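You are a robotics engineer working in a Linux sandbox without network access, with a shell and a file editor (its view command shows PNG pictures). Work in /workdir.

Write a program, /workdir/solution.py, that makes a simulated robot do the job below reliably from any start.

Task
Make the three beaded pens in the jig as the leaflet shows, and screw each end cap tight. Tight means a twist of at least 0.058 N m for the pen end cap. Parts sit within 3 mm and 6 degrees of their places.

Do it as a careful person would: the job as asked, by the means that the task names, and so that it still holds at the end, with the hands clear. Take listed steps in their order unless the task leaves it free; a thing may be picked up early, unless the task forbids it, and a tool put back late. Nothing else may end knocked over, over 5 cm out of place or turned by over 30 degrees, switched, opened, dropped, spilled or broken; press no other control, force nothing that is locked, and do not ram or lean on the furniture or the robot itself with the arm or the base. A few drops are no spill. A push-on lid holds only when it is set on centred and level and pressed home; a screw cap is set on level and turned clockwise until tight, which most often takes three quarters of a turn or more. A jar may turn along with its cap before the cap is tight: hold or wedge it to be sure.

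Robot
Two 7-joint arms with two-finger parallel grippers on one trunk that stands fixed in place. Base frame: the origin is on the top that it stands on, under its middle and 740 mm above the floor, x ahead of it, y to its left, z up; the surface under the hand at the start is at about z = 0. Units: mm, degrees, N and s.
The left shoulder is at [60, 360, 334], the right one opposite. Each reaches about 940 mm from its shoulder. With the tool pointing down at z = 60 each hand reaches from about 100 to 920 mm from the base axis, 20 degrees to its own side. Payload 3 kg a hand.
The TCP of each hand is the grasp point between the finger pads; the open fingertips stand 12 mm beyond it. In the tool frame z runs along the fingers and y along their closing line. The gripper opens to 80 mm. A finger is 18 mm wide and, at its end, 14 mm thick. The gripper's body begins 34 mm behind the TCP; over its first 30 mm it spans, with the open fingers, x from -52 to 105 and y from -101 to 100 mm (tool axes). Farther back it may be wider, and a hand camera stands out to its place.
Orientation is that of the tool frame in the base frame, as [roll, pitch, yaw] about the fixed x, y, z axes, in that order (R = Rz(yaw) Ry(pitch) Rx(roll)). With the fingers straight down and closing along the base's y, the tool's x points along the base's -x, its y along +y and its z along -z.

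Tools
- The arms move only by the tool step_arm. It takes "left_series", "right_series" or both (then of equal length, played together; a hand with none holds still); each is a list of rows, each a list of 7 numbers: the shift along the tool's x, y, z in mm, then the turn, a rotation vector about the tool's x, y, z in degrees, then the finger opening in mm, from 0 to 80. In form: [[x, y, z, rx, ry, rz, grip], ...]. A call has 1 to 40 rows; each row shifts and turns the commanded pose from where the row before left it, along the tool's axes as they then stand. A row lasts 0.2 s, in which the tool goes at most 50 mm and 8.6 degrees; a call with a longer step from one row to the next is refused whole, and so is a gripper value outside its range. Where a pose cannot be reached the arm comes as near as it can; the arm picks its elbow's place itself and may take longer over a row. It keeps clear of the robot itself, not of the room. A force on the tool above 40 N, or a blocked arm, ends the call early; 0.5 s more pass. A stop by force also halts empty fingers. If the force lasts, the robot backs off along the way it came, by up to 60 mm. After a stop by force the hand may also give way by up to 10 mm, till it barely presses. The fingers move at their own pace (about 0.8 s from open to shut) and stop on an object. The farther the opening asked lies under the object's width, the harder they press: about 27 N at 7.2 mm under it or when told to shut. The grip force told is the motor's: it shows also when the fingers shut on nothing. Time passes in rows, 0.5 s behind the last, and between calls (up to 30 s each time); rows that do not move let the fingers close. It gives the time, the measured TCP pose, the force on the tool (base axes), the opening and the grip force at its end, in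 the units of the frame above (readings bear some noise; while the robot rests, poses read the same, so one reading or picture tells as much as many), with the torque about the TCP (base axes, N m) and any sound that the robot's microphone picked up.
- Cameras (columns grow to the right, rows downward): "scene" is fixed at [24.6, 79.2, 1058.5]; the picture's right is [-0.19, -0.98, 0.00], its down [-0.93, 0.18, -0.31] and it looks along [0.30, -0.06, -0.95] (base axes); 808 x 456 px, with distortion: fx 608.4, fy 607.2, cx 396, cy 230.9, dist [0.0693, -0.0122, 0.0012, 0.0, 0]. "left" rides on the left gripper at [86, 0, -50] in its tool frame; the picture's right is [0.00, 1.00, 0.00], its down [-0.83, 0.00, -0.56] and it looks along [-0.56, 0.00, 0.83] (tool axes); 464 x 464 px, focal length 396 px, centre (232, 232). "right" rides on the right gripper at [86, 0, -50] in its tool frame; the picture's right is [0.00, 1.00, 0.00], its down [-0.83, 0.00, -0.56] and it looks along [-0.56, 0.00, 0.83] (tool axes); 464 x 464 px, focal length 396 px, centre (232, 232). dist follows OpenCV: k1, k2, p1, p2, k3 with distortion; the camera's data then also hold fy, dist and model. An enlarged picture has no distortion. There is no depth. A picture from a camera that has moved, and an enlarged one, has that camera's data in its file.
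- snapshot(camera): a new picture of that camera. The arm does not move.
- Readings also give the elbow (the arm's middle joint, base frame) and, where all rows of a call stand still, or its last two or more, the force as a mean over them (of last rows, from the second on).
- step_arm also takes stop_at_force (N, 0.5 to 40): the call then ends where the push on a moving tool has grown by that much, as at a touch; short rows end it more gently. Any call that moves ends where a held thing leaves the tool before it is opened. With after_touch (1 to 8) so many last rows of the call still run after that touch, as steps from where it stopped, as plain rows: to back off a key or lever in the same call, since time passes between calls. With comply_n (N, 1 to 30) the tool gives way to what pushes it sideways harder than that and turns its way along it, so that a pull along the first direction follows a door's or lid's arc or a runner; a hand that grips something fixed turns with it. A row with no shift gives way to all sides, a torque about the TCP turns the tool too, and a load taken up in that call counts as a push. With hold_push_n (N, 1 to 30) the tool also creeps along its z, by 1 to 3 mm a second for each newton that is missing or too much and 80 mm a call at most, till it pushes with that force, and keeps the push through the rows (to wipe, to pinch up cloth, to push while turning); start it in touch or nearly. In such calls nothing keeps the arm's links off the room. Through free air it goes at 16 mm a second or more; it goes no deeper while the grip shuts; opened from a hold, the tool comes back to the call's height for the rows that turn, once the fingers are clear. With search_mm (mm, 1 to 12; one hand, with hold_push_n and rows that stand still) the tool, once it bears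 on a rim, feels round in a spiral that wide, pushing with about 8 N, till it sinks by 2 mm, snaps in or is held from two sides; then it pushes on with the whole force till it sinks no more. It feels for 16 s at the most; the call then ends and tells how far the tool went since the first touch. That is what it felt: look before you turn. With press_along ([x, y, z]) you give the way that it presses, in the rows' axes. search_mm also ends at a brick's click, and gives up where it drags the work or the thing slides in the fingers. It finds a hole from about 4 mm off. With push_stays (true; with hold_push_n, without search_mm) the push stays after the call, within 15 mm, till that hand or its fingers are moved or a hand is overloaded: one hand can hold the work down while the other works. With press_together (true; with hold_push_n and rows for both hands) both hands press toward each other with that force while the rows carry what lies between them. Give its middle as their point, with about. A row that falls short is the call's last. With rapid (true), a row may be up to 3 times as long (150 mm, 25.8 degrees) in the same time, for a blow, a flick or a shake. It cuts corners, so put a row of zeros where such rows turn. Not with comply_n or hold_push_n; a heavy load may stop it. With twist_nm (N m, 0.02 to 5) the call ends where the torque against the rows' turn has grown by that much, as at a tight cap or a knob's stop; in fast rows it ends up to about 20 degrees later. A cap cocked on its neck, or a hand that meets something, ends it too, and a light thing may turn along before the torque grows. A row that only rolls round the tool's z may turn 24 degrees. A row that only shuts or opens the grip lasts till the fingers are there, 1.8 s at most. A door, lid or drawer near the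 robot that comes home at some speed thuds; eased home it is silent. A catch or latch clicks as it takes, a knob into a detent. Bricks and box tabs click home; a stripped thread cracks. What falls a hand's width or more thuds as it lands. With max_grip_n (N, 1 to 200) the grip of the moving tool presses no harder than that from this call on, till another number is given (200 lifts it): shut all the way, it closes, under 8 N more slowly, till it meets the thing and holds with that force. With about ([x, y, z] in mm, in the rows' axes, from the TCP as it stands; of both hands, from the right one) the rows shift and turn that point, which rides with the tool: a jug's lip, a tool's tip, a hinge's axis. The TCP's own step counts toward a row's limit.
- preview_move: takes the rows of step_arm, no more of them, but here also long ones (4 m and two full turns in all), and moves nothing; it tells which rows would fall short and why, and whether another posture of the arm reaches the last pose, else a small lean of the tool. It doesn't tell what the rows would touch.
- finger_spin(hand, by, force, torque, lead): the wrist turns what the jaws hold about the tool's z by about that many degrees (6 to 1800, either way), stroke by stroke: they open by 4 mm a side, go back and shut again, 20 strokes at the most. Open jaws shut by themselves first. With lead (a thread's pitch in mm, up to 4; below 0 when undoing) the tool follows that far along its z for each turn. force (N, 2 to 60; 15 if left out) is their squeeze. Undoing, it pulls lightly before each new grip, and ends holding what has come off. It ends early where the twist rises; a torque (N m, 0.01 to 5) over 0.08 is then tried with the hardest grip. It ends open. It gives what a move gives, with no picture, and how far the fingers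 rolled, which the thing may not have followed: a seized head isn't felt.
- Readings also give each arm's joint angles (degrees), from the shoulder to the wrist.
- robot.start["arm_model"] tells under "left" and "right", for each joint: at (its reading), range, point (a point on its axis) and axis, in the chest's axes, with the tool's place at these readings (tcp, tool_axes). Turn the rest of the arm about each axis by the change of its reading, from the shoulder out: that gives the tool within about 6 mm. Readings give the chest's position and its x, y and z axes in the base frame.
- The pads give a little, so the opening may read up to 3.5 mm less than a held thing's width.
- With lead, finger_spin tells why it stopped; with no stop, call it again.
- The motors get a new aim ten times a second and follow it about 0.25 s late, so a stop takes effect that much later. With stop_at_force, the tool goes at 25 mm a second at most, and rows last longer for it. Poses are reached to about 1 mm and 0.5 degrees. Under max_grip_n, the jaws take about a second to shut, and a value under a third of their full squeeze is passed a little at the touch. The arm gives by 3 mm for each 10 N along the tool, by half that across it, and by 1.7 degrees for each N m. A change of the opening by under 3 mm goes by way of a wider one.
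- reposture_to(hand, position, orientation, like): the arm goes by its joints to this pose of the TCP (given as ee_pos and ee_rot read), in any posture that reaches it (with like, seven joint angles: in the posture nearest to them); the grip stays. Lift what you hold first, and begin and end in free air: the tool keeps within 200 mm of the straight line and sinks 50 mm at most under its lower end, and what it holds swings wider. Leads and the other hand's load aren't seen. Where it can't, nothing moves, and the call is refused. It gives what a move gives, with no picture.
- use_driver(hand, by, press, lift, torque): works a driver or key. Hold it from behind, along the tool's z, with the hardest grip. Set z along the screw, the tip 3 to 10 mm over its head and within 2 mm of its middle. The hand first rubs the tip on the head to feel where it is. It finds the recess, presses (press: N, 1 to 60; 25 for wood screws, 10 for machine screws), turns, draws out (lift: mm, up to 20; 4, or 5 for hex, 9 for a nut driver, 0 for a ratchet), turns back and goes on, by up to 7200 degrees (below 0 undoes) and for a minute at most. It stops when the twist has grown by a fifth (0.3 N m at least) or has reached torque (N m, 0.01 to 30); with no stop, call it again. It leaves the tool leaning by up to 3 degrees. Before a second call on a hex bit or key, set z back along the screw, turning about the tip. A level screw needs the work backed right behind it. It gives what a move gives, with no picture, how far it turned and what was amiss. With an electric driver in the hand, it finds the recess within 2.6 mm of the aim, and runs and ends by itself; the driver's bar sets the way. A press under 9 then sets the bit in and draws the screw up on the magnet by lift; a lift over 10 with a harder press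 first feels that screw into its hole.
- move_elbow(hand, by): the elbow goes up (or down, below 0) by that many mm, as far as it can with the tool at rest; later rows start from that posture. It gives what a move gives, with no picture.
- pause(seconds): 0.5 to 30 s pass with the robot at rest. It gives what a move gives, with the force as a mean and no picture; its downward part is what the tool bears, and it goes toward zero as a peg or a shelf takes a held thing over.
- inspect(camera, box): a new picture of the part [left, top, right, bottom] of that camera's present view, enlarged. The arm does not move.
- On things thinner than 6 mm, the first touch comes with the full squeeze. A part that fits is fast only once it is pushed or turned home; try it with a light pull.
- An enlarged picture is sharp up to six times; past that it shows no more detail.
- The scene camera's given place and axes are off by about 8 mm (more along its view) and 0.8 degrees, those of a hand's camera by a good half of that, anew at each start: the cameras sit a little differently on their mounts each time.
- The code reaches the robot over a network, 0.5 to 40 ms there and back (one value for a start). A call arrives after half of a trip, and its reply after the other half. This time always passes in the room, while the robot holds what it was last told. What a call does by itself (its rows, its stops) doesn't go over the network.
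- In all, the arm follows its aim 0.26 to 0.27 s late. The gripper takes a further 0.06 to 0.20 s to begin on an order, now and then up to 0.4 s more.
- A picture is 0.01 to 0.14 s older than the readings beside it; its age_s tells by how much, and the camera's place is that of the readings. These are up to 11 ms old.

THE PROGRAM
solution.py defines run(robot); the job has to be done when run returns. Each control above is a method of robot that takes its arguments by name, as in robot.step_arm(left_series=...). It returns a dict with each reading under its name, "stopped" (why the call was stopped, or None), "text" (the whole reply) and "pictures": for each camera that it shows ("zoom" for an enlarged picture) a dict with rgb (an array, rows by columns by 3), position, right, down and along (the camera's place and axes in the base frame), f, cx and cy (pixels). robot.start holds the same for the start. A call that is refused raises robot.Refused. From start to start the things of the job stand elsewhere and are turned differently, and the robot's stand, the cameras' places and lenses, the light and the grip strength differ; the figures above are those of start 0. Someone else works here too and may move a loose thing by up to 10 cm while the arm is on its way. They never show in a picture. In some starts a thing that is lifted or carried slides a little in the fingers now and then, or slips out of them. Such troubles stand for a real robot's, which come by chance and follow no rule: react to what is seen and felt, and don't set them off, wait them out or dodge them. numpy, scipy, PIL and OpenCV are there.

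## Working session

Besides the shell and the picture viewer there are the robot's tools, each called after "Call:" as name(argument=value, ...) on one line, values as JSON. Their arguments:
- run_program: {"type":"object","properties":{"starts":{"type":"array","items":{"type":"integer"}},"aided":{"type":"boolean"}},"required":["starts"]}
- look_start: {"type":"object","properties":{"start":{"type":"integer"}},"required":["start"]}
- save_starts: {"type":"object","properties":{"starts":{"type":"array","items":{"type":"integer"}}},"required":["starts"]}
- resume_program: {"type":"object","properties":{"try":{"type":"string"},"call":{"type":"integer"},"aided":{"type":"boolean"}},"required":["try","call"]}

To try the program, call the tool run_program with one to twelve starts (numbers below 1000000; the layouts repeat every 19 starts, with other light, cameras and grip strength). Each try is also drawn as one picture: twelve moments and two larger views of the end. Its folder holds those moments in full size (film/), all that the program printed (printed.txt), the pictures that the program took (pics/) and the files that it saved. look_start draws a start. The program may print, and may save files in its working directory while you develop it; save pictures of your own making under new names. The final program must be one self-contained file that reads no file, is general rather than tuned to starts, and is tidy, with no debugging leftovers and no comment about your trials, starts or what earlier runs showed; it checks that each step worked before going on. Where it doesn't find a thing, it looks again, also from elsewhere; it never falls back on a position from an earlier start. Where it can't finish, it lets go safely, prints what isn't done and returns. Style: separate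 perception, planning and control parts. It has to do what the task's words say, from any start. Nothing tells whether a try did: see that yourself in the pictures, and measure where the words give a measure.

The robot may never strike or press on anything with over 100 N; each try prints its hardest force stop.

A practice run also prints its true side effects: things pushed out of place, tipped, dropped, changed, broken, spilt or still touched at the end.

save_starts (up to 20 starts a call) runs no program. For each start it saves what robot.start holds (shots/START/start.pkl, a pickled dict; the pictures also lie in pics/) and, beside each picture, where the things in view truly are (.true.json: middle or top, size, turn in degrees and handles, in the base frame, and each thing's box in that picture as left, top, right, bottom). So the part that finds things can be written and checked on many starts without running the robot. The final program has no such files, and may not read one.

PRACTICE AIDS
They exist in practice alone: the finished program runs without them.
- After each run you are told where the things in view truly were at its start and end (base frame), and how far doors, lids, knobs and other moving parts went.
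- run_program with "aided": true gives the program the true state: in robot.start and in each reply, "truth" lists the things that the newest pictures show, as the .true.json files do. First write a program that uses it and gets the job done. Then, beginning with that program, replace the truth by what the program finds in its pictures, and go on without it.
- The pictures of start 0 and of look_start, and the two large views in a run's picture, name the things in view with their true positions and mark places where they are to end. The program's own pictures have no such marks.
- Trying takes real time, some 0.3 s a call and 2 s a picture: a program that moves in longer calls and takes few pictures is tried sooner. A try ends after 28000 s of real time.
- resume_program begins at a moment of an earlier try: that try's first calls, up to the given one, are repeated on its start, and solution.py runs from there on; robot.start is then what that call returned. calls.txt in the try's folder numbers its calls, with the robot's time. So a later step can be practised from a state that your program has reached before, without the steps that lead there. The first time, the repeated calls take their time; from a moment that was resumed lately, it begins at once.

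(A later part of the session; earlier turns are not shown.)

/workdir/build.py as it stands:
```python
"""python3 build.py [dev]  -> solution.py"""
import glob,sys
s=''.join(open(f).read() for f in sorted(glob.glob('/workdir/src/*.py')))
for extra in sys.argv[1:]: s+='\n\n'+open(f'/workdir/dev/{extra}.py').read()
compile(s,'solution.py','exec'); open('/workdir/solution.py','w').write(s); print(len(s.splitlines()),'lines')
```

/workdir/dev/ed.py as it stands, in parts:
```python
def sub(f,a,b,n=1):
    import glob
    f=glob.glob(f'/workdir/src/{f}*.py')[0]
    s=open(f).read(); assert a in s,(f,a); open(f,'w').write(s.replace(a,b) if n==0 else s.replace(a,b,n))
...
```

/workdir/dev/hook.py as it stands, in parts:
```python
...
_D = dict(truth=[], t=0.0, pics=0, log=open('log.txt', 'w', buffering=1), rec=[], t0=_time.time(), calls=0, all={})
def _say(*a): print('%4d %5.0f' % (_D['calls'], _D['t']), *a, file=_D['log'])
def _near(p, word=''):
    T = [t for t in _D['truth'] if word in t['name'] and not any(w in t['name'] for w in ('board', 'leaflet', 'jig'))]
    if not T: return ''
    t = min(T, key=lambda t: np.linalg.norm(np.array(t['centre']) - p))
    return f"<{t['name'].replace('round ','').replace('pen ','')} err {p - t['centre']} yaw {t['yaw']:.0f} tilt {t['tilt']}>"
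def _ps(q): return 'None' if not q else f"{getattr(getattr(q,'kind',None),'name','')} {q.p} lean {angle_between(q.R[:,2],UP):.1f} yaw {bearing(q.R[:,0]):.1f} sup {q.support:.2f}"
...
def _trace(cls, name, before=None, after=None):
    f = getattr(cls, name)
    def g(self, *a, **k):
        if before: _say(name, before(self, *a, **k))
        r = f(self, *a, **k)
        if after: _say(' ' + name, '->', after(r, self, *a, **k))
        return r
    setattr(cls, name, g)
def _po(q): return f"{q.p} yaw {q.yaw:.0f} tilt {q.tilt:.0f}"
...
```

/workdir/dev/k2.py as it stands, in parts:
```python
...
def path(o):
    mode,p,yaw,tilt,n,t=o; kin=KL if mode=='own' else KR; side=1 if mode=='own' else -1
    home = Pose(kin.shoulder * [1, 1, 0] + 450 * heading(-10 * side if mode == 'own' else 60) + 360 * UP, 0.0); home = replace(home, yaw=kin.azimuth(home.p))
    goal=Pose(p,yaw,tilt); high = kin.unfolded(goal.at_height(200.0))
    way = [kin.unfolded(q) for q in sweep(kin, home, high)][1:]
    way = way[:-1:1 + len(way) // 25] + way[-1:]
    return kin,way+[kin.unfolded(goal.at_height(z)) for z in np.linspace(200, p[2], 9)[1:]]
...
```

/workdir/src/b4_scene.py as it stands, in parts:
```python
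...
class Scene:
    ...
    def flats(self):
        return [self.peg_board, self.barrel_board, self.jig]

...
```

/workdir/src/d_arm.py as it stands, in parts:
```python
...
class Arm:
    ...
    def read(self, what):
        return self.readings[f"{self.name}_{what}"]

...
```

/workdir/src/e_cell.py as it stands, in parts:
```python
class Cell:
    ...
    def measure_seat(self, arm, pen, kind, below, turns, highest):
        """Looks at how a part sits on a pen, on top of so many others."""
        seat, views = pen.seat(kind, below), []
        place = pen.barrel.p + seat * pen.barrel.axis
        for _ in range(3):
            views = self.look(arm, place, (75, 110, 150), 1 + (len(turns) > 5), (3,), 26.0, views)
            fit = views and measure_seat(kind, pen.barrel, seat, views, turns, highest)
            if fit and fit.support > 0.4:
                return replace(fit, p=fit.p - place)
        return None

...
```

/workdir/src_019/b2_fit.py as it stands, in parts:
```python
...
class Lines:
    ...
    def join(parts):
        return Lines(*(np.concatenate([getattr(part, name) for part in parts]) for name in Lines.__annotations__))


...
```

```bash
cd /workdir && cat src/f_job.py; cat dev/hook.py
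```

```text
# ======================================================================================
# The job
# ======================================================================================

LEAFLET_STEPS = (       # what each step adds to the pink, the teal and the black pen
    ((BARREL, "pink"), (BARREL, "teal"), (BARREL, "black")),
    ((ROUND, "green"), (ROUND, "orange"), (ROUND, "red")),
    ((DAISY, "white"), (WOODEN, "brown"), (LANTERN, "gold")),
    ((ROUND, "pink"), (ROUND, "blue"), (ROUND, "purple")),
    ((CAP, "chrome"), (CAP, "chrome"), (CAP, "chrome")))
GRIP_N, TOUCH_N = 22.0, 3.0


class Assembly:
    """Takes the parts to their pens, one by one, and checks each step."""

    def __init__(self, cell):
        self.cell, self.scene = cell, cell.scene

    def fit(self, pen, kind, colour):
        """Puts a pen's next part on. Returns whether that worked."""
        failed = []
        for _ in range(10):
            try:
                part = self.cell.find(kind, colour, pen)
                if not part:
                    return False
                grasp = self.approach(part, pen, failed)
                failed.append(grasp.pose)
                self.pick(grasp, part)
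                failed.pop()
                if grasp.direct:
                    self.mount(grasp.arm, pen)
                    return True
                self.set_down(grasp.arm)
            except Setback as setback:
                print(f"{colour} {kind.name}: {setback}")
                self.recover()
        return False

    def recover(self):
        """Leaves both hands empty and clear."""
        for arm in self.cell.arms:
            try:
                if arm.load:
                    arm.rise(max(0.0, 200.0 - arm.p[2]))
                    self.set_down(arm)
            except Setback:
                pass
            if arm.opening == 0:
                self.cell.lost_at = arm.p
                arm.release(max(arm.width, arm.gripped_width) + FINGER_PLAY)
            arm.play([arm.aim.raised(min(dz, max(0.0, 200.0 - arm.p[2]))) for dz in range(10, 200, 20)])

    def approach(self, part, pen, failed):
        """Brings an open hand over a part, for a grasp that has not failed before. Returns the grasp."""
        options = (option for option in self.cell.grasps(part, pen) if not any(option.pose.near(pose) for pose in failed[-3:]))
        for grasp in distinct(options, 25):
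            if self.cell.travel(grasp.arm, grasp.pose.raised(clear_height(part)), grasp.opening, then=[grasp.pose]):
                return grasp
        failed.clear()
        raise Setback("no way to grip it was found")

    def pick(self, grasp, part):
        arm, clear = grasp.arm, clear_height(part)
        arm.settle(grasp.pose.raised(clear))
        now = measure_again(part, arm.close_view(*part.ends, reach=16.0))
        if now.support < 0.25:
            raise Setback("it is no longer where it was seen")
        pose = grasp.pose.shifted((now.tip - part.tip if part.kind is BARREL else now.p - part.p) * [1, 1, 0])
        arm.settle(pose.raised(clear))
        if not arm.feel(-clear * UP, 5.0, 4.0) and arm.p[2] > pose.p[2] + 2.5:
            raise Setback("the fingers met something")
        arm.grip(GRIP_N)
        if not -3.5 < arm.width - grasp.width < 2.5 or arm.width < 1.0:
            arm.release(grasp.opening)
            raise Setback("the fingers did not get it")
        load = grasp.load.carried(pose.p, pose.R).seen_from(arm.p, arm.R)
        for lift in (7.0, clear - 7.0):
            arm.rise(lift, 8.0)
            if arm.burden() > 0.6:
                arm.feel((pose.p[2] - arm.p[2]) * UP, 5.0, 2.0)
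                arm.release(grasp.opening)
                raise Setback("it sticks to its board")
        self.scene.parts.remove(part)
        arm.load = arm.gripped = replace(load, p=load.p * [1, 0, 1])
        self.check_load(arm)

    @staticmethod
    def check_load(arm):
        """Looks at how the part lies in the fingers. Returns how far its ends have moved."""
        before = arm.load
        arm.load = measure_load(arm.gripped, arm.close_view(*before.carried(arm.p, arm.R).ends, reach=16.0))
        return np.linalg.norm(arm.load.ends - before.ends, axis=1).max()

    def set_down(self, arm):
        opening = arm.width + FINGER_PLAY
        spot = next((option for option in distinct(set_downs(self.scene, arm.kinematics, arm.load, opening, arm.p), 12)
                     if self.cell.travel(arm, option.pose.raised(20), then=[option.pose])), None)
        if not spot:
            raise Setback("no place to set it down was found")
        arm.feel(-20.5 * UP, TOUCH_N, 2.0)
        self.scene.parts.append(replace(arm.load.carried(arm.p, arm.R), support=0.6))
        arm.release(opening)
        arm.rise(40)

    def mount(self, arm, pen):
        """Puts the held part on its rod, or a barrel in its socket, and lets go."""
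        kind, opening = arm.load.kind, arm.width + FINGER_PLAY
        for _ in range(3):
            if kind is BARREL:
                mouth, way = self.cell.measure_mouth(arm, pen), UP
            else:
                self.cell.measure_pen(arm, pen)
                mouth, way = pen.barrel.tip, pen.barrel.axis
            self.check_load(arm)
            goal = self.hover(arm, pen, mouth, opening)
            if self.enter(arm, goal, mouth, way):
                break
        else:
            raise Setback("it would not go on")
        if kind is CAP and goal.tilt == 0:
            arm.roll_about(arm.load.p, max(-100.0, arm.kinematics.middle_yaw(arm.p) - 140 - arm.aim.yaw))
        placed = arm.load.carried(arm.p, arm.R)
        arm.release(opening)
        arm.rise(max(PLATE_TOP + 2 * BARREL_HALF + 25 - arm.p[2], 20.0), 12.0)
        self.check_seat(arm, pen, placed)

    def hover(self, arm, pen, mouth, opening):
        """Brings the held part a little above the mouth. Returns the pose at which to let go."""
        for _ in range(3):
            goal = next((option.pose for option in distinct(placings(self.scene, arm.kinematics, arm.load, opening, pen, arm.aim.yaw), 12)
                         if self.cell.travel(arm, entering(arm.load, option.pose, mouth).raised(12), then=[option.pose])), None)
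            if not goal:
                raise Setback("as it is held, it cannot be put on")
            if self.check_load(arm) < 1.5:
                break
        return goal

    def enter(self, arm, goal, mouth, way):
        """Feels the part in, trying round about if it meets the rim. Returns whether it went home."""
        kind, start = arm.load.kind, entering(arm.load, goal, mouth)
        travel = (start.p[2] - goal.p[2]) / way[2]
        for aside in [np.zeros(3), *circle(2.2 if kind is BARREL else 1.2, 0.0, 6)[:-1]]:
            arm.move([start.shifted(aside).raised(3)], row_mm=4.0)
            arm.settle(start.shifted(aside).raised(3), 0.2)
            if arm.feel(-min(10.0, travel + 6) * way, TOUCH_N, 1.0):
                arm.feel(-(max(travel - 7, 0) + (3 if kind in (BARREL, CAP) else 0)) * way, TOUCH_N + 1, 3.0)
            if arm.p[2] < goal.p[2] + (2.2 if kind is CAP else 4.0):
                return True
            arm.move([arm.aim.at_height(start.p[2] + 3)], row_mm=4.0)
        return False

    def check_seat(self, arm, pen, placed):
        kind = placed.kind
        if kind is BARREL:
            self.cell.measure_pen(arm, pen)
        else:
            fit = self.cell.measure_seat(arm, pen, kind, None, spun([placed.R], (-12, -6, 0, 6, 12) if kind.period else (0,)), 12.0)
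            if not fit or abs(fit.p[2]) > (5.0 if kind is CAP else 3.0):
                self.cell.lost_at = pen.barrel.p
                raise Setback("it is not seen on its pen")
        pen.stack.append(kind)


class Finishing:
    """Screws a pen's cap tight and leaves the pen square in the jig."""
    SEAT_NM, PROOF_NM = 0.05, 0.072     # the twists at which a cap has come down, and to which it is then brought
    CAP_HOLD, BARREL_PLAY = BARREL_HALF + 6.5, 8.0

    def __init__(self, cell, pen):
        self.cell, self.pen = cell, pen
        self.arm = min(cell.arms, key=lambda arm: abs(arm.kinematics.radius(pen.barrel.p) - 490) + 100 * (arm.p[2] > 400))
        self.middle_yaw = self.arm.kinematics.middle_yaw(pen.barrel.p)

    def hold(self, rise, yaw, width):
        """Brings the open fingers round the pen, so far above its barrel's middle."""
        arm, barrel = self.arm, self.pen.barrel
        pose, above = (Pose(barrel.p + height * barrel.axis, yaw) for height in (rise, self.CAP_HOLD + 25))
        if arm.swivelled:
            self.cell.park(arm)
        if not self.cell.travel(arm, above, width + 9.0, then=[pose]):
            raise Setback("the pen cannot be reached")
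        arm.settle(above)
        if not arm.feel(pose.p - above.p, 5.0, 4.0) and arm.p[2] > pose.p[2] + 2.5:
            raise Setback("the fingers met something")
        arm.settle(pose)

    def hold_cap(self, yaw):
        self.cell.measure_pen(self.arm, self.pen)
        self.hold(self.CAP_HOLD, self.middle_yaw + yaw, 2 * CAP.radius)

    def leave(self):
        self.arm.release(self.arm.width + 9.0 * (self.arm.opening == 0))
        self.arm.rise(self.pen.barrel.p[2] + self.CAP_HOLD + 35 - self.arm.p[2])

    def screw_down(self):
        """Runs the cap down its thread, and backs it off again if it binds too high."""
        self.hold_cap(120.0)
        seated = any(self.arm.spin(1440, 20.0, self.SEAT_NM, 0.7) for _ in range(3))
        self.leave()
        fit = self.cell.measure_seat(self.arm, self.pen, CAP, None, [np.eye(3)], 12.0)
        if not fit:
            self.pen.stack.remove(CAP)
            self.cell.lost_at = self.pen.barrel.p
            raise Dropped("it is no longer on its pen")
        if seated and fit.p[2] > 1.6:
            self.hold_cap(-120.0)
            self.arm.spin(-200, 20.0, 0.08, -0.7)
            self.leave()
        if not seated or fit.p[2] > 1.6:
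            raise Setback("it does not run down its thread")

    def prove(self):
        """Twists the cap in strokes too short for the barrel to turn over in its socket, till two have met the twist."""
        arm, met = self.arm, 0
        self.hold_cap(70.0)
        for _ in range(7):
            arm.grip(200.0)
            met += arm.wrench(22.0, self.PROOF_NM)
            arm.roll_about(np.zeros(3), 6.0)
            if met == 2:
                return
            arm.release(2 * CAP.radius + 9.0)
        raise Setback("it does not take the twist")

    def true_bead(self, index):
        """Turns a bead that is not round in line with the barrel. It goes clockwise, where the socket holds the barrel."""
        arm, pen, kind = self.arm, self.pen, self.pen.stack[index]
        wanted = bearing(self.cell.scene.jig.R[:, 0]) - self.BARREL_PLAY
        for _ in range(5):
            fit = self.cell.measure_seat(arm, pen, kind, index, spun([np.eye(3)], np.arange(0.0, kind.period, 5.0)), 2.0)
            if not fit or abs(wrap(bearing(fit.R[:, 0]) - wanted, kind.period)) < 3.5:
                return
            angle = min((bearing(fit.R[:, 0]) - wanted) % kind.period, 110.0)
            start = self.middle_yaw + angle / 2
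            self.cell.measure_pen(arm, pen)
            self.hold(pen.seat(kind, index) + 10.5, start + wrap(bearing(fit.R[:, 0]) + kind.flats[-1] - 90 - start, kind.period), 2 * kind.radius)
            arm.grip(10.0)
            arm.roll_about(np.zeros(3), -angle)
            self.leave()

    def true_up(self):
        """Turns the gripped pen to the end of its play in the socket, and from there to the middle."""
        self.arm.wrench(16.0, 0.02)
        for index, kind in enumerate(self.pen.stack):
            if kind.flats:
                self.leave()
                self.true_bead(index)
                self.hold_cap(0.0)
                self.arm.grip(10.0)
        self.arm.roll_about(np.zeros(3), self.BARREL_PLAY + 0.5)
        self.leave()
        self.cell.measure_pen(self.arm, self.pen)
        if self.pen.barrel.lean > 1.0 or self.pen.barrel.p[2] > PLATE_TOP + BARREL_HALF + 2:
            raise Setback("the pen does not stand straight in its socket")


def tighten(assembly, pen):
    """Finishes a capped pen. Returns whether its cap is tight."""
    tight = False
    for _ in range(4):
        finishing = Finishing(assembly.cell, pen)
        try:
            if CAP not in pen.stack and not assembly.fit(pen, CAP, "chrome"):
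                break
            if not tight:
                finishing.screw_down()
            finishing.prove()
            tight = True
            finishing.true_up()
            break
        except Setback as setback:
            print(f"the {pen.colour} pen's cap: {setback}")
            assembly.recover()
    return tight


def run(robot):
    cell = Cell(robot)
    assembly, undone = Assembly(cell), []
    try:
        cell.survey()
        for arm in cell.arms[::-1]:
            cell.calibrate_near(arm)
        pens = sorted(cell.scene.pens, key=lambda pen: BARREL.colours.index(pen.colour))
        for count, step in enumerate(LEAFLET_STEPS):
            for pen, (kind, colour) in zip(pens, step):
                if len(pen.stack) < count or not assembly.fit(pen, kind, colour):
                    undone.append(f"the {colour} {kind.name} is not on the {pen.colour} pen")
                elif kind is CAP and not tighten(assembly, pen):
                    undone.append(f"the {pen.colour} pen's cap is not proved tight")
    except Setback as setback:
        undone.append(f"the pens are not finished, as {setback}")
        assembly.recover()
    for arm in cell.arms:
        cell.park(arm)
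    print("Not done: " + "; ".join(undone) if undone else "The three pens are made and their caps are tight.")
# ---- development logging
import time as _time, pickle as _pickle, traceback as _tb, functools as _ft, copy as _copy
np.set_printoptions(precision=1, suppress=True, linewidth=220)
_D = dict(truth=[], t=0.0, pics=0, log=open('log.txt', 'w', buffering=1), rec=[], t0=_time.time(), calls=0, all={})
def _say(*a): print('%4d %5.0f' % (_D['calls'], _D['t']), *a, file=_D['log'])
def _near(p, word=''):
    T = [t for t in _D['truth'] if word in t['name'] and not any(w in t['name'] for w in ('board', 'leaflet', 'jig'))]
    if not T: return ''
    t = min(T, key=lambda t: np.linalg.norm(np.array(t['centre']) - p))
    return f"<{t['name'].replace('round ','').replace('pen ','')} err {p - t['centre']} yaw {t['yaw']:.0f} tilt {t['tilt']}>"
def _ps(q): return 'None' if not q else f"{getattr(getattr(q,'kind',None),'name','')} {q.p} lean {angle_between(q.R[:,2],UP):.1f} yaw {bearing(q.R[:,0]):.1f} sup {q.support:.2f}"
_call = Arm.call
class _Timeout(BaseException): pass
def _call2(self, control, **k):
    if _time.time() - _D['t0'] > 2700: raise _Timeout()
    r = _call(self, control, **k); _D['calls'] += 1; _D['t'] = r.get('time', _D['t'])
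    if r.get('truth') is not None and r.get('pictures'): _D['truth'] = r['truth']
    if r.get('truth'): _D['last'] = r['truth']
    if r.get('pictures'):
        for q in r['pictures'].values(): _D['pics'] += 1; q['index'] = _D['pics']
    odd = {a: b for a, b in r.items() if 'out of reach' in a or a == 'heard'}
    if r.get('stopped') or odd: _say('  STOP', self.name, control, (r.get('stopped') or '')[:70], odd, self.p, 'F', self.read('force'))
    if control == 'finger_spin': _say('  spin', r['fingers rolled'], r['strokes'], self.p)
    return r
Arm.call = _call2
_vinit = View.__init__
def _vinit2(self, picture, camera, opening):
    _vinit(self, picture, camera, opening); self.index = picture.get('index'); self.truth = _D['truth']
View.__init__ = _vinit2
def _plain(x):
    if isinstance(x, View): return dict(view=x.index, size=x.rgb.shape[0], f=x.f, centre=x.centre, nominal=x.nominal, opening=x.opening, cam=_copy.deepcopy(vars(x.camera)), truth=x.truth)
    if isinstance(x, Part): return dict(part=x.kind.name, p=x.p, R=x.R, hsv=x.hsv, support=x.support)
    if isinstance(x, Fit): return dict(fit=1, p=x.p, R=x.R, support=x.support)
    if isinstance(x, Kind): return dict(kind=x.name)
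    if isinstance(x, Camera): return dict(camera=_copy.deepcopy(vars(x)))
    if isinstance(x, Pen): return dict(pen=x.colour, index=x.index, stack=_plain(x.stack), barrel=_plain(x.barrel))
    if isinstance(x, Scene): return dict(scene={k: _plain(v) for k, v in vars(x).items() if k != 'fixed'})
    if isinstance(x, (list, tuple)): return [_plain(y) for y in x]
    return None if callable(x) else x
def _record(name, show):
    f = globals()[name]
    def g(*a, **k):
        args = _plain(a); t = _time.process_time(); r = f(*a, **k)
        _D['rec'].append((name, args, k, _plain(r)))
        _say(f'  #{len(_D["rec"]) - 1} {name} {_time.process_time() - t:.1f}s', show(r, *a)); return r
    globals()[name] = g
_record('measure_part', lambda r, part, views: f"{len(views)}v {_ps(r)} " + (f"hsv {r.hsv.round(2).tolist()} " + _near(r.p) if r else _near(part.p)))
_record('measure_barrel', lambda r, views, *a: f"{len(views)}v {_ps(r)} tip {r.tip} " + _near(r.p, 'pen barrel'))
_record('measure_socket', lambda r, views, place, *a: f"{len(views)}v {_ps(r)} moved {r.p - place}")
_record('measure_again', lambda r, part, view: f"sup {r.support:.2f} moved {r.p - part.p} tip {r.tip - part.tip} " + _near(r.p))
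_record('measure_load', lambda r, load, view: f"sup {r.support:.2f} at {r.p} axis {np.round(100 * r.axis).astype(int)} moved {r.p - load.p} " + _near(r.carried(view.tool_p, view.tool_R).p))
_record('measure_seat', lambda r, kind, pen, views, R: f"{len(views)}v {_ps(r)} " + _near(r.p))
_record('calibrate_near', lambda r, cam, S, m: f"{len(S)} res {r:.2f} err {cam.error.round(2).tolist()} off {cam.arm_offset.round(2).tolist()}")
_record('find_small_parts', lambda r, *a: ' '.join(f"{q.kind.name[:3]}{q.support:.2f}({q.p[0]:.0f},{q.p[1]:.0f})" for q in r))
def _trace(cls, name, before=None, after=None):
    f = getattr(cls, name)
    def g(self, *a, **k):
        if before: _say(name, before(self, *a, **k))
        r = f(self, *a, **k)
        if after: _say(' ' + name, '->', after(r, self, *a, **k))
        return r
    setattr(cls, name, g)
def _po(q): return f"{q.p} yaw {q.yaw:.0f} tilt {q.tilt:.0f}"
_trace(Assembly, 'fit', lambda s, pen, kind, colour: f"======== {colour} {kind.name} -> {pen.colour}  real {_time.time() - _D['t0']:.0f} cpu {_time.process_time():.0f}")
_trace(Assembly, 'approach', None, lambda r, *a: f"{r.arm.name} {_po(r.pose)} cost {r.cost:.1f} direct {r.direct} at {r.load.p} q {np.round(r.arm.read('joint angles')).astype(int)}")
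_trace(Assembly, 'pick', None, lambda _, s, r, *a: f"width {r.arm.width} of {r.width:.1f} F {r.arm.read('gripper_force')}")
_record('find_hole', lambda r, part, views: f"{len(views)}v {_ps(r[0])} clear {r[1]}")
_trace(Assembly, 'enter', lambda s, arm, goal, mouth, way: f"goal {_po(goal)} mouth {mouth}", lambda r, s, arm, goal, *a: f"{r} {arm.p - goal.p} F {arm.read('force')}")
_trace(Assembly, 'recover', lambda s: 'SETBACK ' + _tb.format_exc().strip().splitlines()[-1])
_trace(Assembly, 'set_down', None, lambda r, s, arm: _po(arm.pose))
_trace(Assembly, 'tighten', lambda s, pen: pen.colour, lambda r, *a: r)
_trace(Cell, 'survey', None, lambda r, s: f"jig {_ps(s.scene.jig)} leaflet {_ps(s.scene.leaflet)} " + str([a.camera.error.round(2).tolist() + a.camera.arm_offset.round(2).tolist() for a in s.arms]))
_trace(Cell, 'refind_jig', lambda s, arm: 'JIG', lambda r, s, arm: _ps(s.scene.jig))
_trace(Cell, 'sweep_table', lambda s, shift: shift)
_go = Cell.go
def _go2(self, arm, goal, opening, then=()):
    r = _go(self, arm, goal, opening, then)
    if not r: _say('  NOWAY', arm.name, _po(arm.aim), '->', _po(goal), np.round(arm.read('joint angles')).astype(int))
    return r
Cell.go = _go2
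_tw = Arm.twist
def _tw2(self, n):
    r = _tw(self, n)
    if n > 5: _say(f'  twist {r:.3f} yaw {self.aim.yaw:.1f}', ' '.join(f"{t['name'][-9:]} {t['yaw']:.0f}" for t in _D.get('last', []) if np.linalg.norm((t['centre'] - self.p)[:2]) < 9))
    return r
Arm.twist = _tw2
_run = run
def run(robot):
    try: _run(robot)
    except BaseException: _say(_tb.format_exc()); print(_tb.format_exc()[-600:])
    _say('END real %.0f cpu %.0f' % (_time.time() - _D['t0'], _time.process_time()))
    _pickle.dump(_D['rec'], open('rec.pkl', 'wb')); print(' ' * 2500)
```

```bash
cd /workdir && cat dev/ed.py && python3 - <<'EOF'
import re
s=open('dev/hook.py').read()
s=s.replace("> 2700","> 5400")
s=s.replace("(r.get('stopped') or '')[:70], odd, self.p, 'F', self.read('force'))","(r.get('stopped') or '')[:150], odd, self.p, 'F', self.read('force'), 'q', np.round(self.read('joint angles')).astype(int))")
s=s.replace("""lambda r, kind, pen, views, R: f"{len(views)}v {_ps(r)} " + _near(r.p))""","""lambda r, kind, barrel, seat, views, *a: f"{kind.name} {len(views)}v {_ps(r)} over {r.p[2] - barrel.p[2] - seat:.1f} " + _near(r.p))""")
s=s.replace("res {r:.2f}","agree {r}")
s=s.replace("_trace(Assembly, 'tighten', lambda s, pen: pen.colour, lambda r, *a: r)\n","")
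s=s.replace("_trace(Cell, 'refind_jig', lambda s, arm: 'JIG', lambda r, s, arm: _ps(s.scene.jig))","_trace(Cell, 'refind', lambda s, arm, m: f'REFIND {FLATS.index(m)}', lambda r, s, arm, m: _ps(s.scene.flats[FLATS.index(m)]))\n_trace(Cell, 'search_near', lambda s, p: f'SEARCH {p}')")
a=s.index("_tw = Arm.twist"); b=s.index("_run = run")
s=s[:a]+'''def _stack(p):
    return ' '.join(f"{t['name'].replace('round ','').replace('pen ','')[-11:]} z{t['centre'][2]:.1f} y{t['yaw']:.0f}" for t in sorted(_D.get('last', []), key=lambda t: t['centre'][2]) if np.linalg.norm((t['centre'] - p)[:2]) < 9 and 'jig' not in t['name'])
def _jig(): return ' '.join(f"jig {t['yaw']:.0f}" for t in _D.get('last', []) if 'jig' in t['name'])
_trace(Arm, 'wrench', None, lambda r, s, angle, twist: f"{r} ({angle}, {twist}) yaw {s.aim.yaw:.1f} M {np.round(1000 * np.array(s.read('moment')))} grip {s.read('gripper_force')} w {s.width} " + _stack(s.p))
_burden = Arm.burden
def _burden2(self):
    r = _burden(self)
    if abs(r) > 0.35: _say(f'  burden {r:.2f}')
    return r
Arm.burden = _burden2
for _n in ('screw_down', 'prove', 'true_bead', 'true_up'):
    _trace(Finishing, _n, lambda s, *a: f"== {s.pen.colour} {s.arm.name} real {_time.time() - _D['t0']:.0f}", lambda r, s, *a: _jig() + ' ' + _stack(s.pen.barrel.p))
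_trace(Finishing, 'hold', None, lambda r, s, rise, yaw, width: f"{_po(s.arm.pose)} F {s.arm.read('force')}")
'''+s[b:]
open('dev/hook.py','w').write(s)
EOF
cat lg.sh
python3 - <<'EOF'
import sys; sys.path.insert(0,'/workdir/dev')
from ed import *
sub('e','if fit and fit.support > 0.4:\n                return replace(fit, p=fit.p - place)','if fit and fit.support > (0.25 if kind is DAISY else 0.4):\n                return replace(fit, p=fit.p - place)')
EOF
python3 build.py hook && python3 -c "import solution" && python3 -m pyflakes solution.py 2>/dev/null | head; rm -f log.txt
```

```text
def sub(f,a,b,n=1):
    import glob
    f=glob.glob(f'/workdir/src/{f}*.py')[0]
    s=open(f).read(); assert a in s,(f,a); open(f,'w').write(s.replace(a,b) if n==0 else s.replace(a,b,n))
def redef(f,start,new):
    """replace the def/class that begins with `start` (with its indentation) by new text"""
    import glob,re
    f=glob.glob(f'/workdir/src/{f}*.py')[0]
    L=open(f).read().split('\n'); hits=[i for i,l in enumerate(L) if l.lstrip().startswith(start)]; assert len(hits)==1,(f,start,hits)
    i=hits[0]; ind=len(L[i])-len(L[i].lstrip()); j=i+1
    while j<len(L) and (not L[j].strip() or len(L[j])-len(L[j].lstrip())>ind): j+=1
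    while not L[j-1].strip(): j-=1
    if not new.strip():
        while j<len(L) and not L[j].strip(): j+=1
        L[i:j]=[]
    else: L[i:j]=new.strip('\n').split('\n')
    open(f,'w').write('\n'.join(L))
#!/bin/bash
# lg.sh RUN [grep pattern]: the notable lines
grep -E "${2:-====|SETBACK|NOWAY|STOP|spin|twist|tighten|enter -> False|JIG|sweep|END|Trace|set_down}" runs/$1/log.txt | grep -v "the force on the tool changed by as" | sed 's/<run_path>.//; s/stopped in //; s/ step_arm//' | cut -c1-${3:-170} | awk '{k=$1 $3; if(k==p){n++; if(n>0) next} else n=0; p=k; print}'
2356 lines
```

Call:
run_program(starts=[57,58,59,60,61,62,63,64,65,66], aided=true)

```text
start 57: the program ran to its end; ended at 2059 s after 1452 calls; force stops 0; side effects: none; picture: runs/026_start57/film.png
truly, at the start (base frame, mm): pen beading jig middle [335.0, 10.0, 24.0], turned -90.0 degrees; pink pen barrel middle [380.0, -225.0, 77.0], turned -90.0 degrees; round green bead middle [211.0, 199.0, 7.0], turned 166.0 degrees; daisy bead middle [447.0, 333.0, 11.0], turned -155.0 degrees; round pink bead middle [189.0, 296.0, 7.0], turned -101.0 degrees; teal pen barrel middle [380.0, -285.0, 77.0], turned -90.0 degrees; round orange bead middle [220.0, 130.0, 7.0], turned 119.0 degrees; wooden barrel bead middle [195.0, -9.0, 11.0], turned 16.0 degrees; round blue bead middle [344.0, 284.0, 15.0], turned -63.0 degrees; black pen barrel middle [380.0, -165.0, 77.0], turned -90.0 degrees; round red bead middle [390.0, 422.0, 7.0], turned 56.0 degrees; gold lantern bead middle [213.0, 395.0, 11.0], turned -13.0 degrees; round purple bead middle [416.0, 111.0, 7.0], turned -123.0 degrees; pen end cap middle [260.0, 2.0, 8.0], turned -157.0 degrees; pen end cap middle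 [205.0, -112.0, 8.0], turned 154.0 degrees; pen end cap middle [460.0, -444.0, 8.0], turned 122.0 degrees
truly, at the end (base frame, mm): pen beading jig middle [335.0, 10.0, 24.0], turned -90.0 degrees; pink pen barrel middle [343.0, 70.0, 81.0], turned -150.0 degrees; round green bead middle [343.0, 69.0, 99.0], turned 113.0 degrees; daisy bead middle [343.0, 69.0, 118.0], turned 88.0 degrees; round pink bead middle [343.0, 70.0, 136.0], turned -162.0 degrees; teal pen barrel middle [343.0, 10.0, 81.0], turned 29.0 degrees; round orange bead middle [343.0, 10.0, 99.0], turned 178.0 degrees; wooden barrel bead middle [344.0, 10.0, 118.0], turned 78.0 degrees; round blue bead middle [343.0, 11.0, 136.0], turned -117.0 degrees; black pen barrel middle [343.0, -50.0, 81.0], turned -28.0 degrees; round red bead middle [343.0, -51.0, 99.0], turned -36.0 degrees; gold lantern bead middle [343.0, -51.0, 118.0], turned -128.0 degrees; round purple bead middle [343.0, -51.0, 136.0], turned 131.0 degrees; pen end cap middle [343.0, 10.0, 151.0], turned 125.0 degrees; pen end cap middle [343.0, 69.0, 151.0], turned -165.0 degrees; pen end cap middle [343.0, -50.0, 151.0], turned 0.0 degrees

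start 58: the program ran to its end; ended at 2301 s after 1663 calls; force stops 0; side effects: none; picture: runs/026_start58/film.png
truly, at the start (base frame, mm): pen beading jig middle [322.0, 52.0, 24.0], turned -94.0 degrees; pink pen barrel middle [380.0, -175.0, 77.0], turned -90.0 degrees; round green bead middle [233.0, 278.0, 15.0], turned -24.0 degrees; daisy bead middle [342.0, 268.0, 19.0], turned 6.0 degrees; round pink bead middle [419.0, 71.0, 7.0], turned 136.0 degrees; teal pen barrel middle [380.0, -235.0, 77.0], turned -90.0 degrees; round orange bead middle [219.0, 175.0, 7.0], turned -146.0 degrees; wooden barrel bead middle [414.0, 4.0, 11.0], turned 91.0 degrees; round blue bead middle [258.0, 431.0, 15.0], turned -22.0 degrees; black pen barrel middle [380.0, -115.0, 77.0], turned -90.0 degrees; round red bead middle [354.0, 454.0, 15.0], turned -2.0 degrees; gold lantern bead middle [391.0, 382.0, 19.0], turned -154.0 degrees; round purple bead middle [307.0, 176.0, 7.0], turned -88.0 degrees; pen end cap middle [242.0, -81.0, 16.0], turned -104.0 degrees; pen end cap middle [371.0, -272.0, 16.0], turned 158.0 degrees; pen end cap middle [302.0, -326.0, 8.0], turned -132.0 degrees
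truly, at the end (base frame, mm): pen beading jig middle [322.0, 52.0, 24.0], turned -94.0 degrees; pink pen barrel middle [334.0, 111.0, 81.0], turned -151.0 degrees; round green bead middle [335.0, 111.0, 99.0], turned 119.0 degrees; daisy bead middle [334.0, 111.0, 118.0], turned 97.0 degrees; round pink bead middle [334.0, 111.0, 136.0], turned 25.0 degrees; teal pen barrel middle [330.0, 51.0, 81.0], turned -156.0 degrees; round orange bead middle [330.0, 51.0, 99.0], turned 154.0 degrees; wooden barrel bead middle [331.0, 52.0, 118.0], turned 158.0 degrees; black pen barrel middle [326.0, -8.0, 81.0], turned -152.0 degrees; round red bead middle [326.0, -8.0, 99.0], turned -82.0 degrees; gold lantern bead middle [326.0, -7.0, 118.0], turned 133.0 degrees; round purple bead middle [326.0, -8.0, 136.0], turned -151.0 degrees; pen end cap middle [326.0, -8.0, 151.0], turned -59.0 degrees; pen end cap middle [371.0, -272.0, 16.0], turned 158.0 degrees; pen end cap middle [334.0, 111.0, 151.0], turned -101.0 degrees

start 59: the program ran to its end; ended at 2079 s after 1383 calls; force stops 0; side effects: none; picture: runs/026_start59/film.png
truly, at the start (base frame, mm): pen beading jig middle [239.0, -44.0, 24.0], turned 103.0 degrees; pink pen barrel middle [380.0, -275.0, 77.0], turned -90.0 degrees; round green bead middle [292.0, 343.0, 7.0], turned 24.0 degrees; daisy bead middle [198.0, 188.0, 11.0], turned -161.0 degrees; round pink bead middle [339.0, -41.0, 7.0], turned -174.0 degrees; teal pen barrel middle [380.0, -335.0, 77.0], turned -90.0 degrees; round orange bead middle [196.0, 289.0, 7.0], turned -39.0 degrees; wooden barrel bead middle [209.0, 134.0, 11.0], turned 65.0 degrees; round blue bead middle [424.0, -6.0, 7.0], turned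 -27.0 degrees; black pen barrel middle [380.0, -215.0, 77.0], turned -90.0 degrees; round red bead middle [239.0, 377.0, 7.0], turned -77.0 degrees; gold lantern bead middle [180.0, 242.0, 11.0], turned -114.0 degrees; round purple bead middle [373.0, 251.0, 15.0], turned 62.0 degrees; pen end cap middle [396.0, -81.0, 8.0], turned -123.0 degrees; pen end cap middle [304.0, -253.0, 16.0], turned 103.0 degrees; pen end cap middle [534.0, -363.0, 8.0], turned 38.0 degrees
truly, at the end (base frame, mm): pen beading jig middle [239.0, -44.0, 24.0], turned 103.0 degrees; pink pen barrel middle [245.0, -104.0, 81.0], turned -16.0 degrees; daisy bead middle [245.0, -105.0, 118.0], turned 103.0 degrees; round pink bead middle [245.0, -104.0, 136.0], turned -118.0 degrees; teal pen barrel middle [231.0, -46.0, 81.0], turned 42.0 degrees; round orange bead middle [230.0, -46.0, 99.0], turned -88.0 degrees; wooden barrel bead middle [231.0, -45.0, 118.0], turned 5.0 degrees; round blue bead middle [231.0, -45.0, 136.0], turned 31.0 degrees; black pen barrel middle [218.0, 13.0, 81.0], turned -18.0 degrees; round red bead middle [218.0, 12.0, 99.0], turned -154.0 degrees; gold lantern bead middle [218.0, 13.0, 118.0], turned 151.0 degrees; round purple bead middle [217.0, 13.0, 136.0], turned -62.0 degrees; pen end cap middle [218.0, 13.0, 151.0], turned 120.0 degrees; pen end cap middle [231.0, -45.0, 151.0], turned 128.0 degrees; pen end cap middle [245.0, -104.0, 151.0], turned 70.0 degrees

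start 60: the program ran to its end; ended at 2046 s after 1352 calls; force stops 0; side effects: none; picture: runs/026_start60/film.png
truly, at the start (base frame, mm): pen beading jig middle [327.0, -45.0, 24.0], turned -86.0 degrees; pink pen barrel middle [330.0, -275.0, 77.0], turned -90.0 degrees; daisy bead middle [334.0, 246.0, 19.0], turned -99.0 degrees; teal pen barrel middle [330.0, -335.0, 77.0], turned -90.0 degrees; round orange bead middle [255.0, 20.0, 7.0], turned 11.0 degrees; wooden barrel bead middle [212.0, -122.0, 11.0], turned -165.0 degrees; round blue bead middle [301.0, 174.0, 15.0], turned 177.0 degrees; black pen barrel middle [330.0, -215.0, 77.0], turned -90.0 degrees; round red bead middle [376.0, 152.0, 15.0], turned 110.0 degrees; gold lantern bead middle [145.0, 142.0, 11.0], turned 116.0 degrees; round purple bead middle [133.0, -5.0, 7.0], turned -152.0 degrees; pen end cap middle [229.0, -156.0, 8.0], turned -103.0 degrees; pen end cap middle [103.0, -226.0, 8.0], turned 12.0 degrees; pen end cap middle [271.0, -428.0, 8.0], turned -98.0 degrees; beaded pen leaflet middle [524.0, -57.0, 133.0], turned -92.0 degrees; pen barrel board middle [285.0, -275.0, 19.0], turned -90.0 degrees
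truly, at the end (base frame, mm): pen beading jig middle [327.0, -45.0, 24.0], turned -86.0 degrees; pink pen barrel middle [331.0, 16.0, 81.0], turned 36.0 degrees; round green bead middle [330.0, 17.0, 99.0], turned 135.0 degrees; daisy bead middle [330.0, 16.0, 118.0], turned 99.0 degrees; round pink bead middle [330.0, 16.0, 136.0], turned -29.0 degrees; teal pen barrel middle [335.0, -44.0, 81.0], turned 34.0 degrees; round orange bead middle [336.0, -44.0, 99.0], turned 68.0 degrees; wooden barrel bead middle [336.0, -45.0, 118.0], turned -115.0 degrees; round blue bead middle [336.0, -45.0, 136.0], turned 117.0 degrees; black pen barrel middle [339.0, -104.0, 81.0], turned -22.0 degrees; round red bead middle [338.0, -104.0, 99.0], turned 173.0 degrees; gold lantern bead middle [338.0, -104.0, 118.0], turned 51.0 degrees; round purple bead middle [338.0, -104.0, 136.0], turned 150.0 degrees; pen end cap middle [330.0, 16.0, 151.0], turned -79.0 degrees; pen end cap middle [336.0, -44.0, 151.0], turned 71.0 degrees; pen end cap middle [337.0, -104.0, 151.0], turned -20.0 degrees

start 61: the program ran to its end; ended at 2268 s after 1511 calls; force stops 1, the hardest at 40 N; side effects: none; picture: runs/026_start61/film.png
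truly, at the start (base frame, mm): pen beading jig middle [279.0, 71.0, 24.0], turned 93.0 degrees; pink pen barrel middle [380.0, -175.0, 77.0], turned -90.0 degrees; round green bead middle [392.0, 273.0, 15.0], turned -45.0 degrees; daisy bead middle [204.0, 165.0, 11.0], turned 27.0 degrees; round pink bead middle [361.0, 482.0, 7.0], turned -42.0 degrees; teal pen barrel middle [380.0, -235.0, 77.0], turned -90.0 degrees; round orange bead middle [483.0, 337.0, 8.0], turned -171.0 degrees; wooden barrel bead middle [203.0, 71.0, 11.0], turned -53.0 degrees; round blue bead middle [304.0, 497.0, 7.0], turned -73.0 degrees; black pen barrel middle [380.0, -115.0, 77.0], turned -90.0 degrees; round red bead middle [261.0, 382.0, 16.0], turned -115.0 degrees; gold lantern bead middle [339.0, 345.0, 19.0], turned 107.0 degrees; round purple bead middle [216.0, 273.0, 8.0], turned 72.0 degrees; pen end cap middle [181.0, -43.0, 8.0], turned 48.0 degrees; pen end cap middle [276.0, -114.0, 16.0], turned 87.0 degrees; pen end cap middle [387.0, -296.0, 8.0], turned 38.0 degrees
truly, at the end (base frame, mm): pen beading jig middle [279.0, 71.0, 24.0], turned 93.0 degrees; pink pen barrel middle [274.0, 10.0, 81.0], turned -146.0 degrees; round green bead middle [274.0, 10.0, 99.0], turned -101.0 degrees; daisy bead middle [274.0, 9.0, 118.0], turned -88.0 degrees; round pink bead middle [274.0, 10.0, 136.0], turned -105.0 degrees; teal pen barrel middle [271.0, 71.0, 81.0], turned -28.0 degrees; round orange bead middle [272.0, 70.0, 99.0], turned -157.0 degrees; wooden barrel bead middle [272.0, 70.0, 118.0], turned 7.0 degrees; round blue bead middle [271.0, 70.0, 136.0], turned -132.0 degrees; black pen barrel middle [268.0, 131.0, 81.0], turned 34.0 degrees; round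 red bead middle [269.0, 131.0, 99.0], turned 50.0 degrees; gold lantern bead middle [267.0, 132.0, 118.0], turned 10.0 degrees; round purple bead middle [267.0, 131.0, 136.0], turned 159.0 degrees; pen end cap middle [274.0, 10.0, 151.0], turned 83.0 degrees; pen end cap middle [268.0, 131.0, 151.0], turned 143.0 degrees; pen end cap middle [272.0, 70.0, 151.0], turned 79.0 degrees

start 62: the program ran to its end; ended at 2607 s after 1673 calls; force stops 0; side effects: none; picture: runs/026_start62/film.png
truly, at the start (base frame, mm): pen beading jig middle [335.0, 10.0, 24.0], turned -90.0 degrees; pink pen barrel middle [380.0, -225.0, 77.0], turned -90.0 degrees; round green bead middle [248.0, -27.0, 7.0], turned 118.0 degrees; daisy bead middle [238.0, 286.0, 19.0], turned -65.0 degrees; round pink bead middle [182.0, -54.0, 7.0], turned -166.0 degrees; teal pen barrel middle [380.0, -285.0, 77.0], turned -90.0 degrees; round orange bead middle [206.0, 38.0, 7.0], turned 170.0 degrees; wooden barrel bead middle [214.0, 209.0, 11.0], turned -97.0 degrees; round blue bead middle [413.0, 91.0, 7.0], turned 40.0 degrees; black pen barrel middle [380.0, -165.0, 77.0], turned -90.0 degrees; round red bead middle [266.0, 194.0, 15.0], turned 92.0 degrees; gold lantern bead middle [312.0, 185.0, 19.0], turned 146.0 degrees; round purple bead middle [195.0, 116.0, 7.0], turned -87.0 degrees; pen end cap middle [255.0, 10.0, 8.0], turned 58.0 degrees; pen end cap middle [353.0, -365.0, 8.0], turned 111.0 degrees; pen end cap middle [491.0, -317.0, 8.0], turned -68.0 degrees
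truly, at the end (base frame, mm): pen beading jig middle [335.0, 10.0, 24.0], turned -90.0 degrees; pink pen barrel middle [343.0, 70.0, 81.0], turned -142.0 degrees; round green bead middle [342.0, 70.0, 99.0], turned 27.0 degrees; daisy bead middle [343.0, 69.0, 118.0], turned -139.0 degrees; round pink bead middle [342.0, 69.0, 136.0], turned -167.0 degrees; teal pen barrel middle [344.0, 10.0, 81.0], turned 30.0 degrees; round orange bead middle [345.0, 10.0, 99.0], turned 80.0 degrees; wooden barrel bead middle [345.0, 10.0, 118.0], turned 169.0 degrees; round blue bead middle [345.0, 10.0, 136.0], turned 134.0 degrees; black pen barrel middle [343.0, -50.0, 81.0], turned -157.0 degrees; gold lantern bead middle [343.0, -50.0, 118.0], turned 46.0 degrees; round purple bead middle [343.0, -50.0, 136.0], turned 138.0 degrees; pen end cap middle [343.0, -50.0, 151.0], turned -5.0 degrees; pen end cap middle [345.0, 10.0, 151.0], turned 4.0 degrees; pen end cap middle [343.0, 70.0, 151.0], turned 74.0 degrees

start 63: the program ran to its end; ended at 2327 s after 1478 calls; force stops 0; side effects: none; picture: runs/026_start63/film.png
truly, at the start (base frame, mm): pen beading jig middle [335.0, -40.0, 24.0], turned -90.0 degrees; pink pen barrel middle [380.0, -275.0, 77.0], turned -90.0 degrees; round green bead middle [477.0, 289.0, 7.0], turned -118.0 degrees; daisy bead middle [224.0, 118.0, 19.0], turned -169.0 degrees; round pink bead middle [407.0, -74.0, 7.0], turned 145.0 degrees; teal pen barrel middle [380.0, -335.0, 77.0], turned -90.0 degrees; round orange bead middle [401.0, 226.0, 15.0], turned -115.0 degrees; wooden barrel bead middle [303.0, 238.0, 19.0], turned -29.0 degrees; round blue bead middle [403.0, 11.0, 7.0], turned -125.0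 degrees; black pen barrel middle [380.0, -215.0, 77.0], turned -90.0 degrees; round red bead middle [223.0, 310.0, 15.0], turned -69.0 degrees; gold lantern bead middle [306.0, 369.0, 11.0], turned 83.0 degrees; round purple bead middle [237.0, -8.0, 7.0], turned 86.0 degrees; pen end cap middle [332.0, -238.0, 16.0], turned 143.0 degrees; pen end cap middle [202.0, -314.0, 8.0], turned 88.0 degrees; pen end cap middle [456.0, -402.0, 8.0], turned -7.0 degrees
truly, at the end (base frame, mm): pen beading jig middle [335.0, -40.0, 24.0], turned -90.0 degrees; pink pen barrel middle [343.0, 20.0, 81.0], turned 31.0 degrees; round green bead middle [343.0, 20.0, 99.0], turned 83.0 degrees; daisy bead middle [344.0, 20.0, 118.0], turned -87.0 degrees; round pink bead middle [344.0, 20.0, 136.0], turned 12.0 degrees; teal pen barrel middle [343.0, -39.0, 81.0], turned 29.0 degrees; round orange bead middle [343.0, -40.0, 99.0], turned 67.0 degrees; wooden barrel bead middle [343.0, -40.0, 118.0], turned 111.0 degrees; round blue bead middle [343.0, -39.0, 136.0], turned 21.0 degrees; black pen barrel middle [343.0, -99.0, 81.0], turned 31.0 degrees; round red bead middle [342.0, -99.0, 99.0], turned 71.0 degrees; gold lantern bead middle [343.0, -99.0, 118.0], turned -86.0 degrees; round purple bead middle [343.0, -99.0, 136.0], turned -116.0 degrees; pen end cap middle [343.0, -39.0, 151.0], turned 119.0 degrees; pen end cap middle [344.0, 20.0, 151.0], turned 131.0 degrees; pen end cap middle [343.0, -99.0, 151.0], turned -137.0 degrees

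start 64: the program ran to its end; ended at 2142 s after 1176 calls; force stops 0; side effects: none; picture: runs/026_start64/film.png
truly, at the start (base frame, mm): pen beading jig middle [285.0, -90.0, 24.0], turned -90.0 degrees; pink pen barrel middle [330.0, -325.0, 77.0], turned -90.0 degrees; round green bead middle [151.0, 196.0, 7.0], turned -54.0 degrees; daisy bead middle [310.0, 343.0, 11.0], turned 122.0 degrees; round pink bead middle [200.0, -150.0, 7.0], turned -52.0 degrees; teal pen barrel middle [330.0, -385.0, 77.0], turned -90.0 degrees; wooden barrel bead middle [148.0, -26.0, 11.0], turned -167.0 degrees; round blue bead middle [204.0, 316.0, 7.0], turned 46.0 degrees; black pen barrel middle [330.0, -265.0, 77.0], turned -90.0 degrees; round red bead middle [164.0, 91.0, 7.0], turned -12.0 degrees; gold lantern bead middle [325.0, 97.0, 19.0], turned -67.0 degrees; round purple bead middle [426.0, 180.0, 7.0], turned 66.0 degrees; pen end cap middle [502.0, -370.0, 8.0], turned -58.0 degrees; beaded pen leaflet middle [504.0, -84.0, 133.0], turned -87.0 degrees; pen barrel board middle [285.0, -325.0, 19.0], turned -90.0 degrees; round yellow bead middle [345.0, 249.0, 20.0], turned -90.0 degrees
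truly, at the end (base frame, mm): pen beading jig middle [285.0, -90.0, 24.0], turned -90.0 degrees; pink pen barrel middle [293.0, -30.0, 81.0], turned -150.0 degrees; daisy bead middle [294.0, -30.0, 118.0], turned 95.0 degrees; teal pen barrel middle [293.0, -90.0, 81.0], turned 33.0 degrees; round orange bead middle [372.0, -31.0, 7.0], turned -7.0 degrees; wooden barrel bead middle [148.0, -26.0, 11.0], turned -167.0 degrees; round blue bead middle [204.0, 316.0, 7.0], turned 46.0 degrees; black pen barrel middle [293.0, -150.0, 81.0], turned 152.0 degrees; round red bead middle [294.0, -149.0, 99.0], turned -71.0 degrees; gold lantern bead middle [293.0, -149.0, 118.0], turned -86.0 degrees; round purple bead middle [293.0, -149.0, 136.0], turned -34.0 degrees; pen end cap middle [293.0, -31.0, 151.0], turned 23.0 degrees; pen end cap middle [293.0, -150.0, 151.0], turned -145.0 degrees; pen end cap middle [502.0, -370.0, 8.0], turned -58.0 degrees

start 65: the program ran to its end; ended at 2094 s after 1287 calls; force stops 0; side effects: none; picture: runs/026_start65/film.png
truly, at the start (base frame, mm): pen beading jig middle [281.0, -36.0, 24.0], turned 98.0 degrees; pink pen barrel middle [380.0, -275.0, 77.0], turned -90.0 degrees; round green bead middle [296.0, 101.0, 15.0], turned 18.0 degrees; daisy bead middle [247.0, 69.0, 11.0], turned -83.0 degrees; round pink bead middle [378.0, -61.0, 7.0], turned -71.0 degrees; teal pen barrel middle [380.0, -335.0, 77.0], turned -90.0 degrees; round orange bead middle [220.0, 170.0, 7.0], turned -130.0 degrees; wooden barrel bead middle [219.0, 329.0, 11.0], turned -3.0 degrees; round blue bead middle [397.0, 379.0, 8.0], turned 7.0 degrees; black pen barrel middle [380.0, -215.0, 77.0], turned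 -90.0 degrees; round red bead middle [199.0, 46.0, 7.0], turned -155.0 degrees; gold lantern bead middle [329.0, 395.0, 11.0], turned 2.0 degrees; round purple bead middle [191.0, -31.0, 7.0], turned -22.0 degrees; pen end cap middle [362.0, -120.0, 8.0], turned -72.0 degrees; pen end cap middle [191.0, -281.0, 8.0], turned -152.0 degrees; pen end cap middle [324.0, -351.0, 16.0], turned 16.0 degrees
truly, at the end (base frame, mm): pen beading jig middle [281.0, -36.0, 24.0], turned 98.0 degrees; pink pen barrel middle [281.0, -96.0, 81.0], turned 39.0 degrees; round green bead middle [281.0, -96.0, 99.0], turned -38.0 degrees; daisy bead middle [281.0, -96.0, 118.0], turned -79.0 degrees; round pink bead middle [281.0, -97.0, 136.0], turned -6.0 degrees; teal pen barrel middle [273.0, -37.0, 81.0], turned 36.0 degrees; wooden barrel bead middle [273.0, -37.0, 118.0], turned -66.0 degrees; round blue bead middle [273.0, -37.0, 136.0], turned 143.0 degrees; black pen barrel middle [265.0, 23.0, 81.0], turned 39.0 degrees; round red bead middle [265.0, 22.0, 99.0], turned -108.0 degrees; gold lantern bead middle [266.0, 24.0, 118.0], turned -119.0 degrees; round purple bead middle [266.0, 23.0, 136.0], turned -150.0 degrees; pen end cap middle [281.0, -97.0, 151.0], turned -147.0 degrees; pen end cap middle [273.0, -37.0, 151.0], turned -110.0 degrees; pen end cap middle [265.0, 23.0, 151.0], turned -86.0 degrees

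start 66: the program ran to its end; ended at 1622 s after 1121 calls; force stops 0; side effects: none; picture: runs/026_start66/film.png
truly, at the start (base frame, mm): pen beading jig middle [224.0, -1.0, 24.0], turned 152.0 degrees; round green bead middle [474.0, 299.0, 7.0], turned -79.0 degrees; daisy bead middle [318.0, 168.0, 13.0], turned -45.0 degrees; round pink bead middle [401.0, 86.0, 7.0], turned -81.0 degrees; round orange bead middle [259.0, 148.0, 15.0], turned 120.0 degrees; wooden barrel bead middle [218.0, 135.0, 11.0], turned 149.0 degrees; round blue bead middle [482.0, 237.0, 8.0], turned 134.0 degrees; black pen barrel middle [380.0, -215.0, 77.0], turned -90.0 degrees; round red bead middle [358.0, -12.0, 7.0], turned -38.0 degrees; gold lantern bead middle [329.0, 368.0, 10.0], turned 12.0 degrees; round purple bead middle [425.0, 153.0, 15.0], turned -176.0 degrees; pen end cap middle [337.0, -117.0, 8.0], turned -21.0 degrees; pen end cap middle [184.0, -233.0, 8.0], turned 57.0 degrees; beaded pen leaflet middle [567.0, -60.0, 133.0], turned -92.0 degrees; round yellow bead middle [395.0, 299.0, 20.0], turned -90.0 degrees; bead peg board middle [335.0, 215.0, 13.0], turned -90.0 degrees
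truly, at the end (base frame, mm): pen beading jig middle [224.0, -1.0, 24.0], turned 152.0 degrees; pink pen barrel middle [391.0, -280.0, 84.0], turned -91.0 degrees; round green bead middle [474.0, 299.0, 7.0], turned -79.0 degrees; daisy bead middle [318.0, 168.0, 13.0], turned -45.0 degrees; round pink bead middle [401.0, 86.0, 7.0], turned -81.0 degrees; teal pen barrel middle [220.0, -8.0, 81.0], turned 30.0 degrees; round orange bead middle [220.0, -9.0, 99.0], turned -178.0 degrees; wooden barrel bead middle [220.0, -8.0, 118.0], turned 73.0 degrees; round blue bead middle [221.0, -8.0, 136.0], turned 80.0 degrees; black pen barrel middle [167.0, 21.0, 81.0], turned 34.0 degrees; round red bead middle [166.0, 21.0, 99.0], turned 22.0 degrees; gold lantern bead middle [167.0, 20.0, 118.0], turned -29.0 degrees; round purple bead middle [167.0, 20.0, 136.0], turned 64.0 degrees; pen end cap middle [168.0, 21.0, 151.0], turned -121.0 degrees; pen end cap middle [220.0, -8.0, 151.0], turned -57.0 degrees; pen end cap middle [184.0, -233.0, 8.0], turned 57.0 degrees
```

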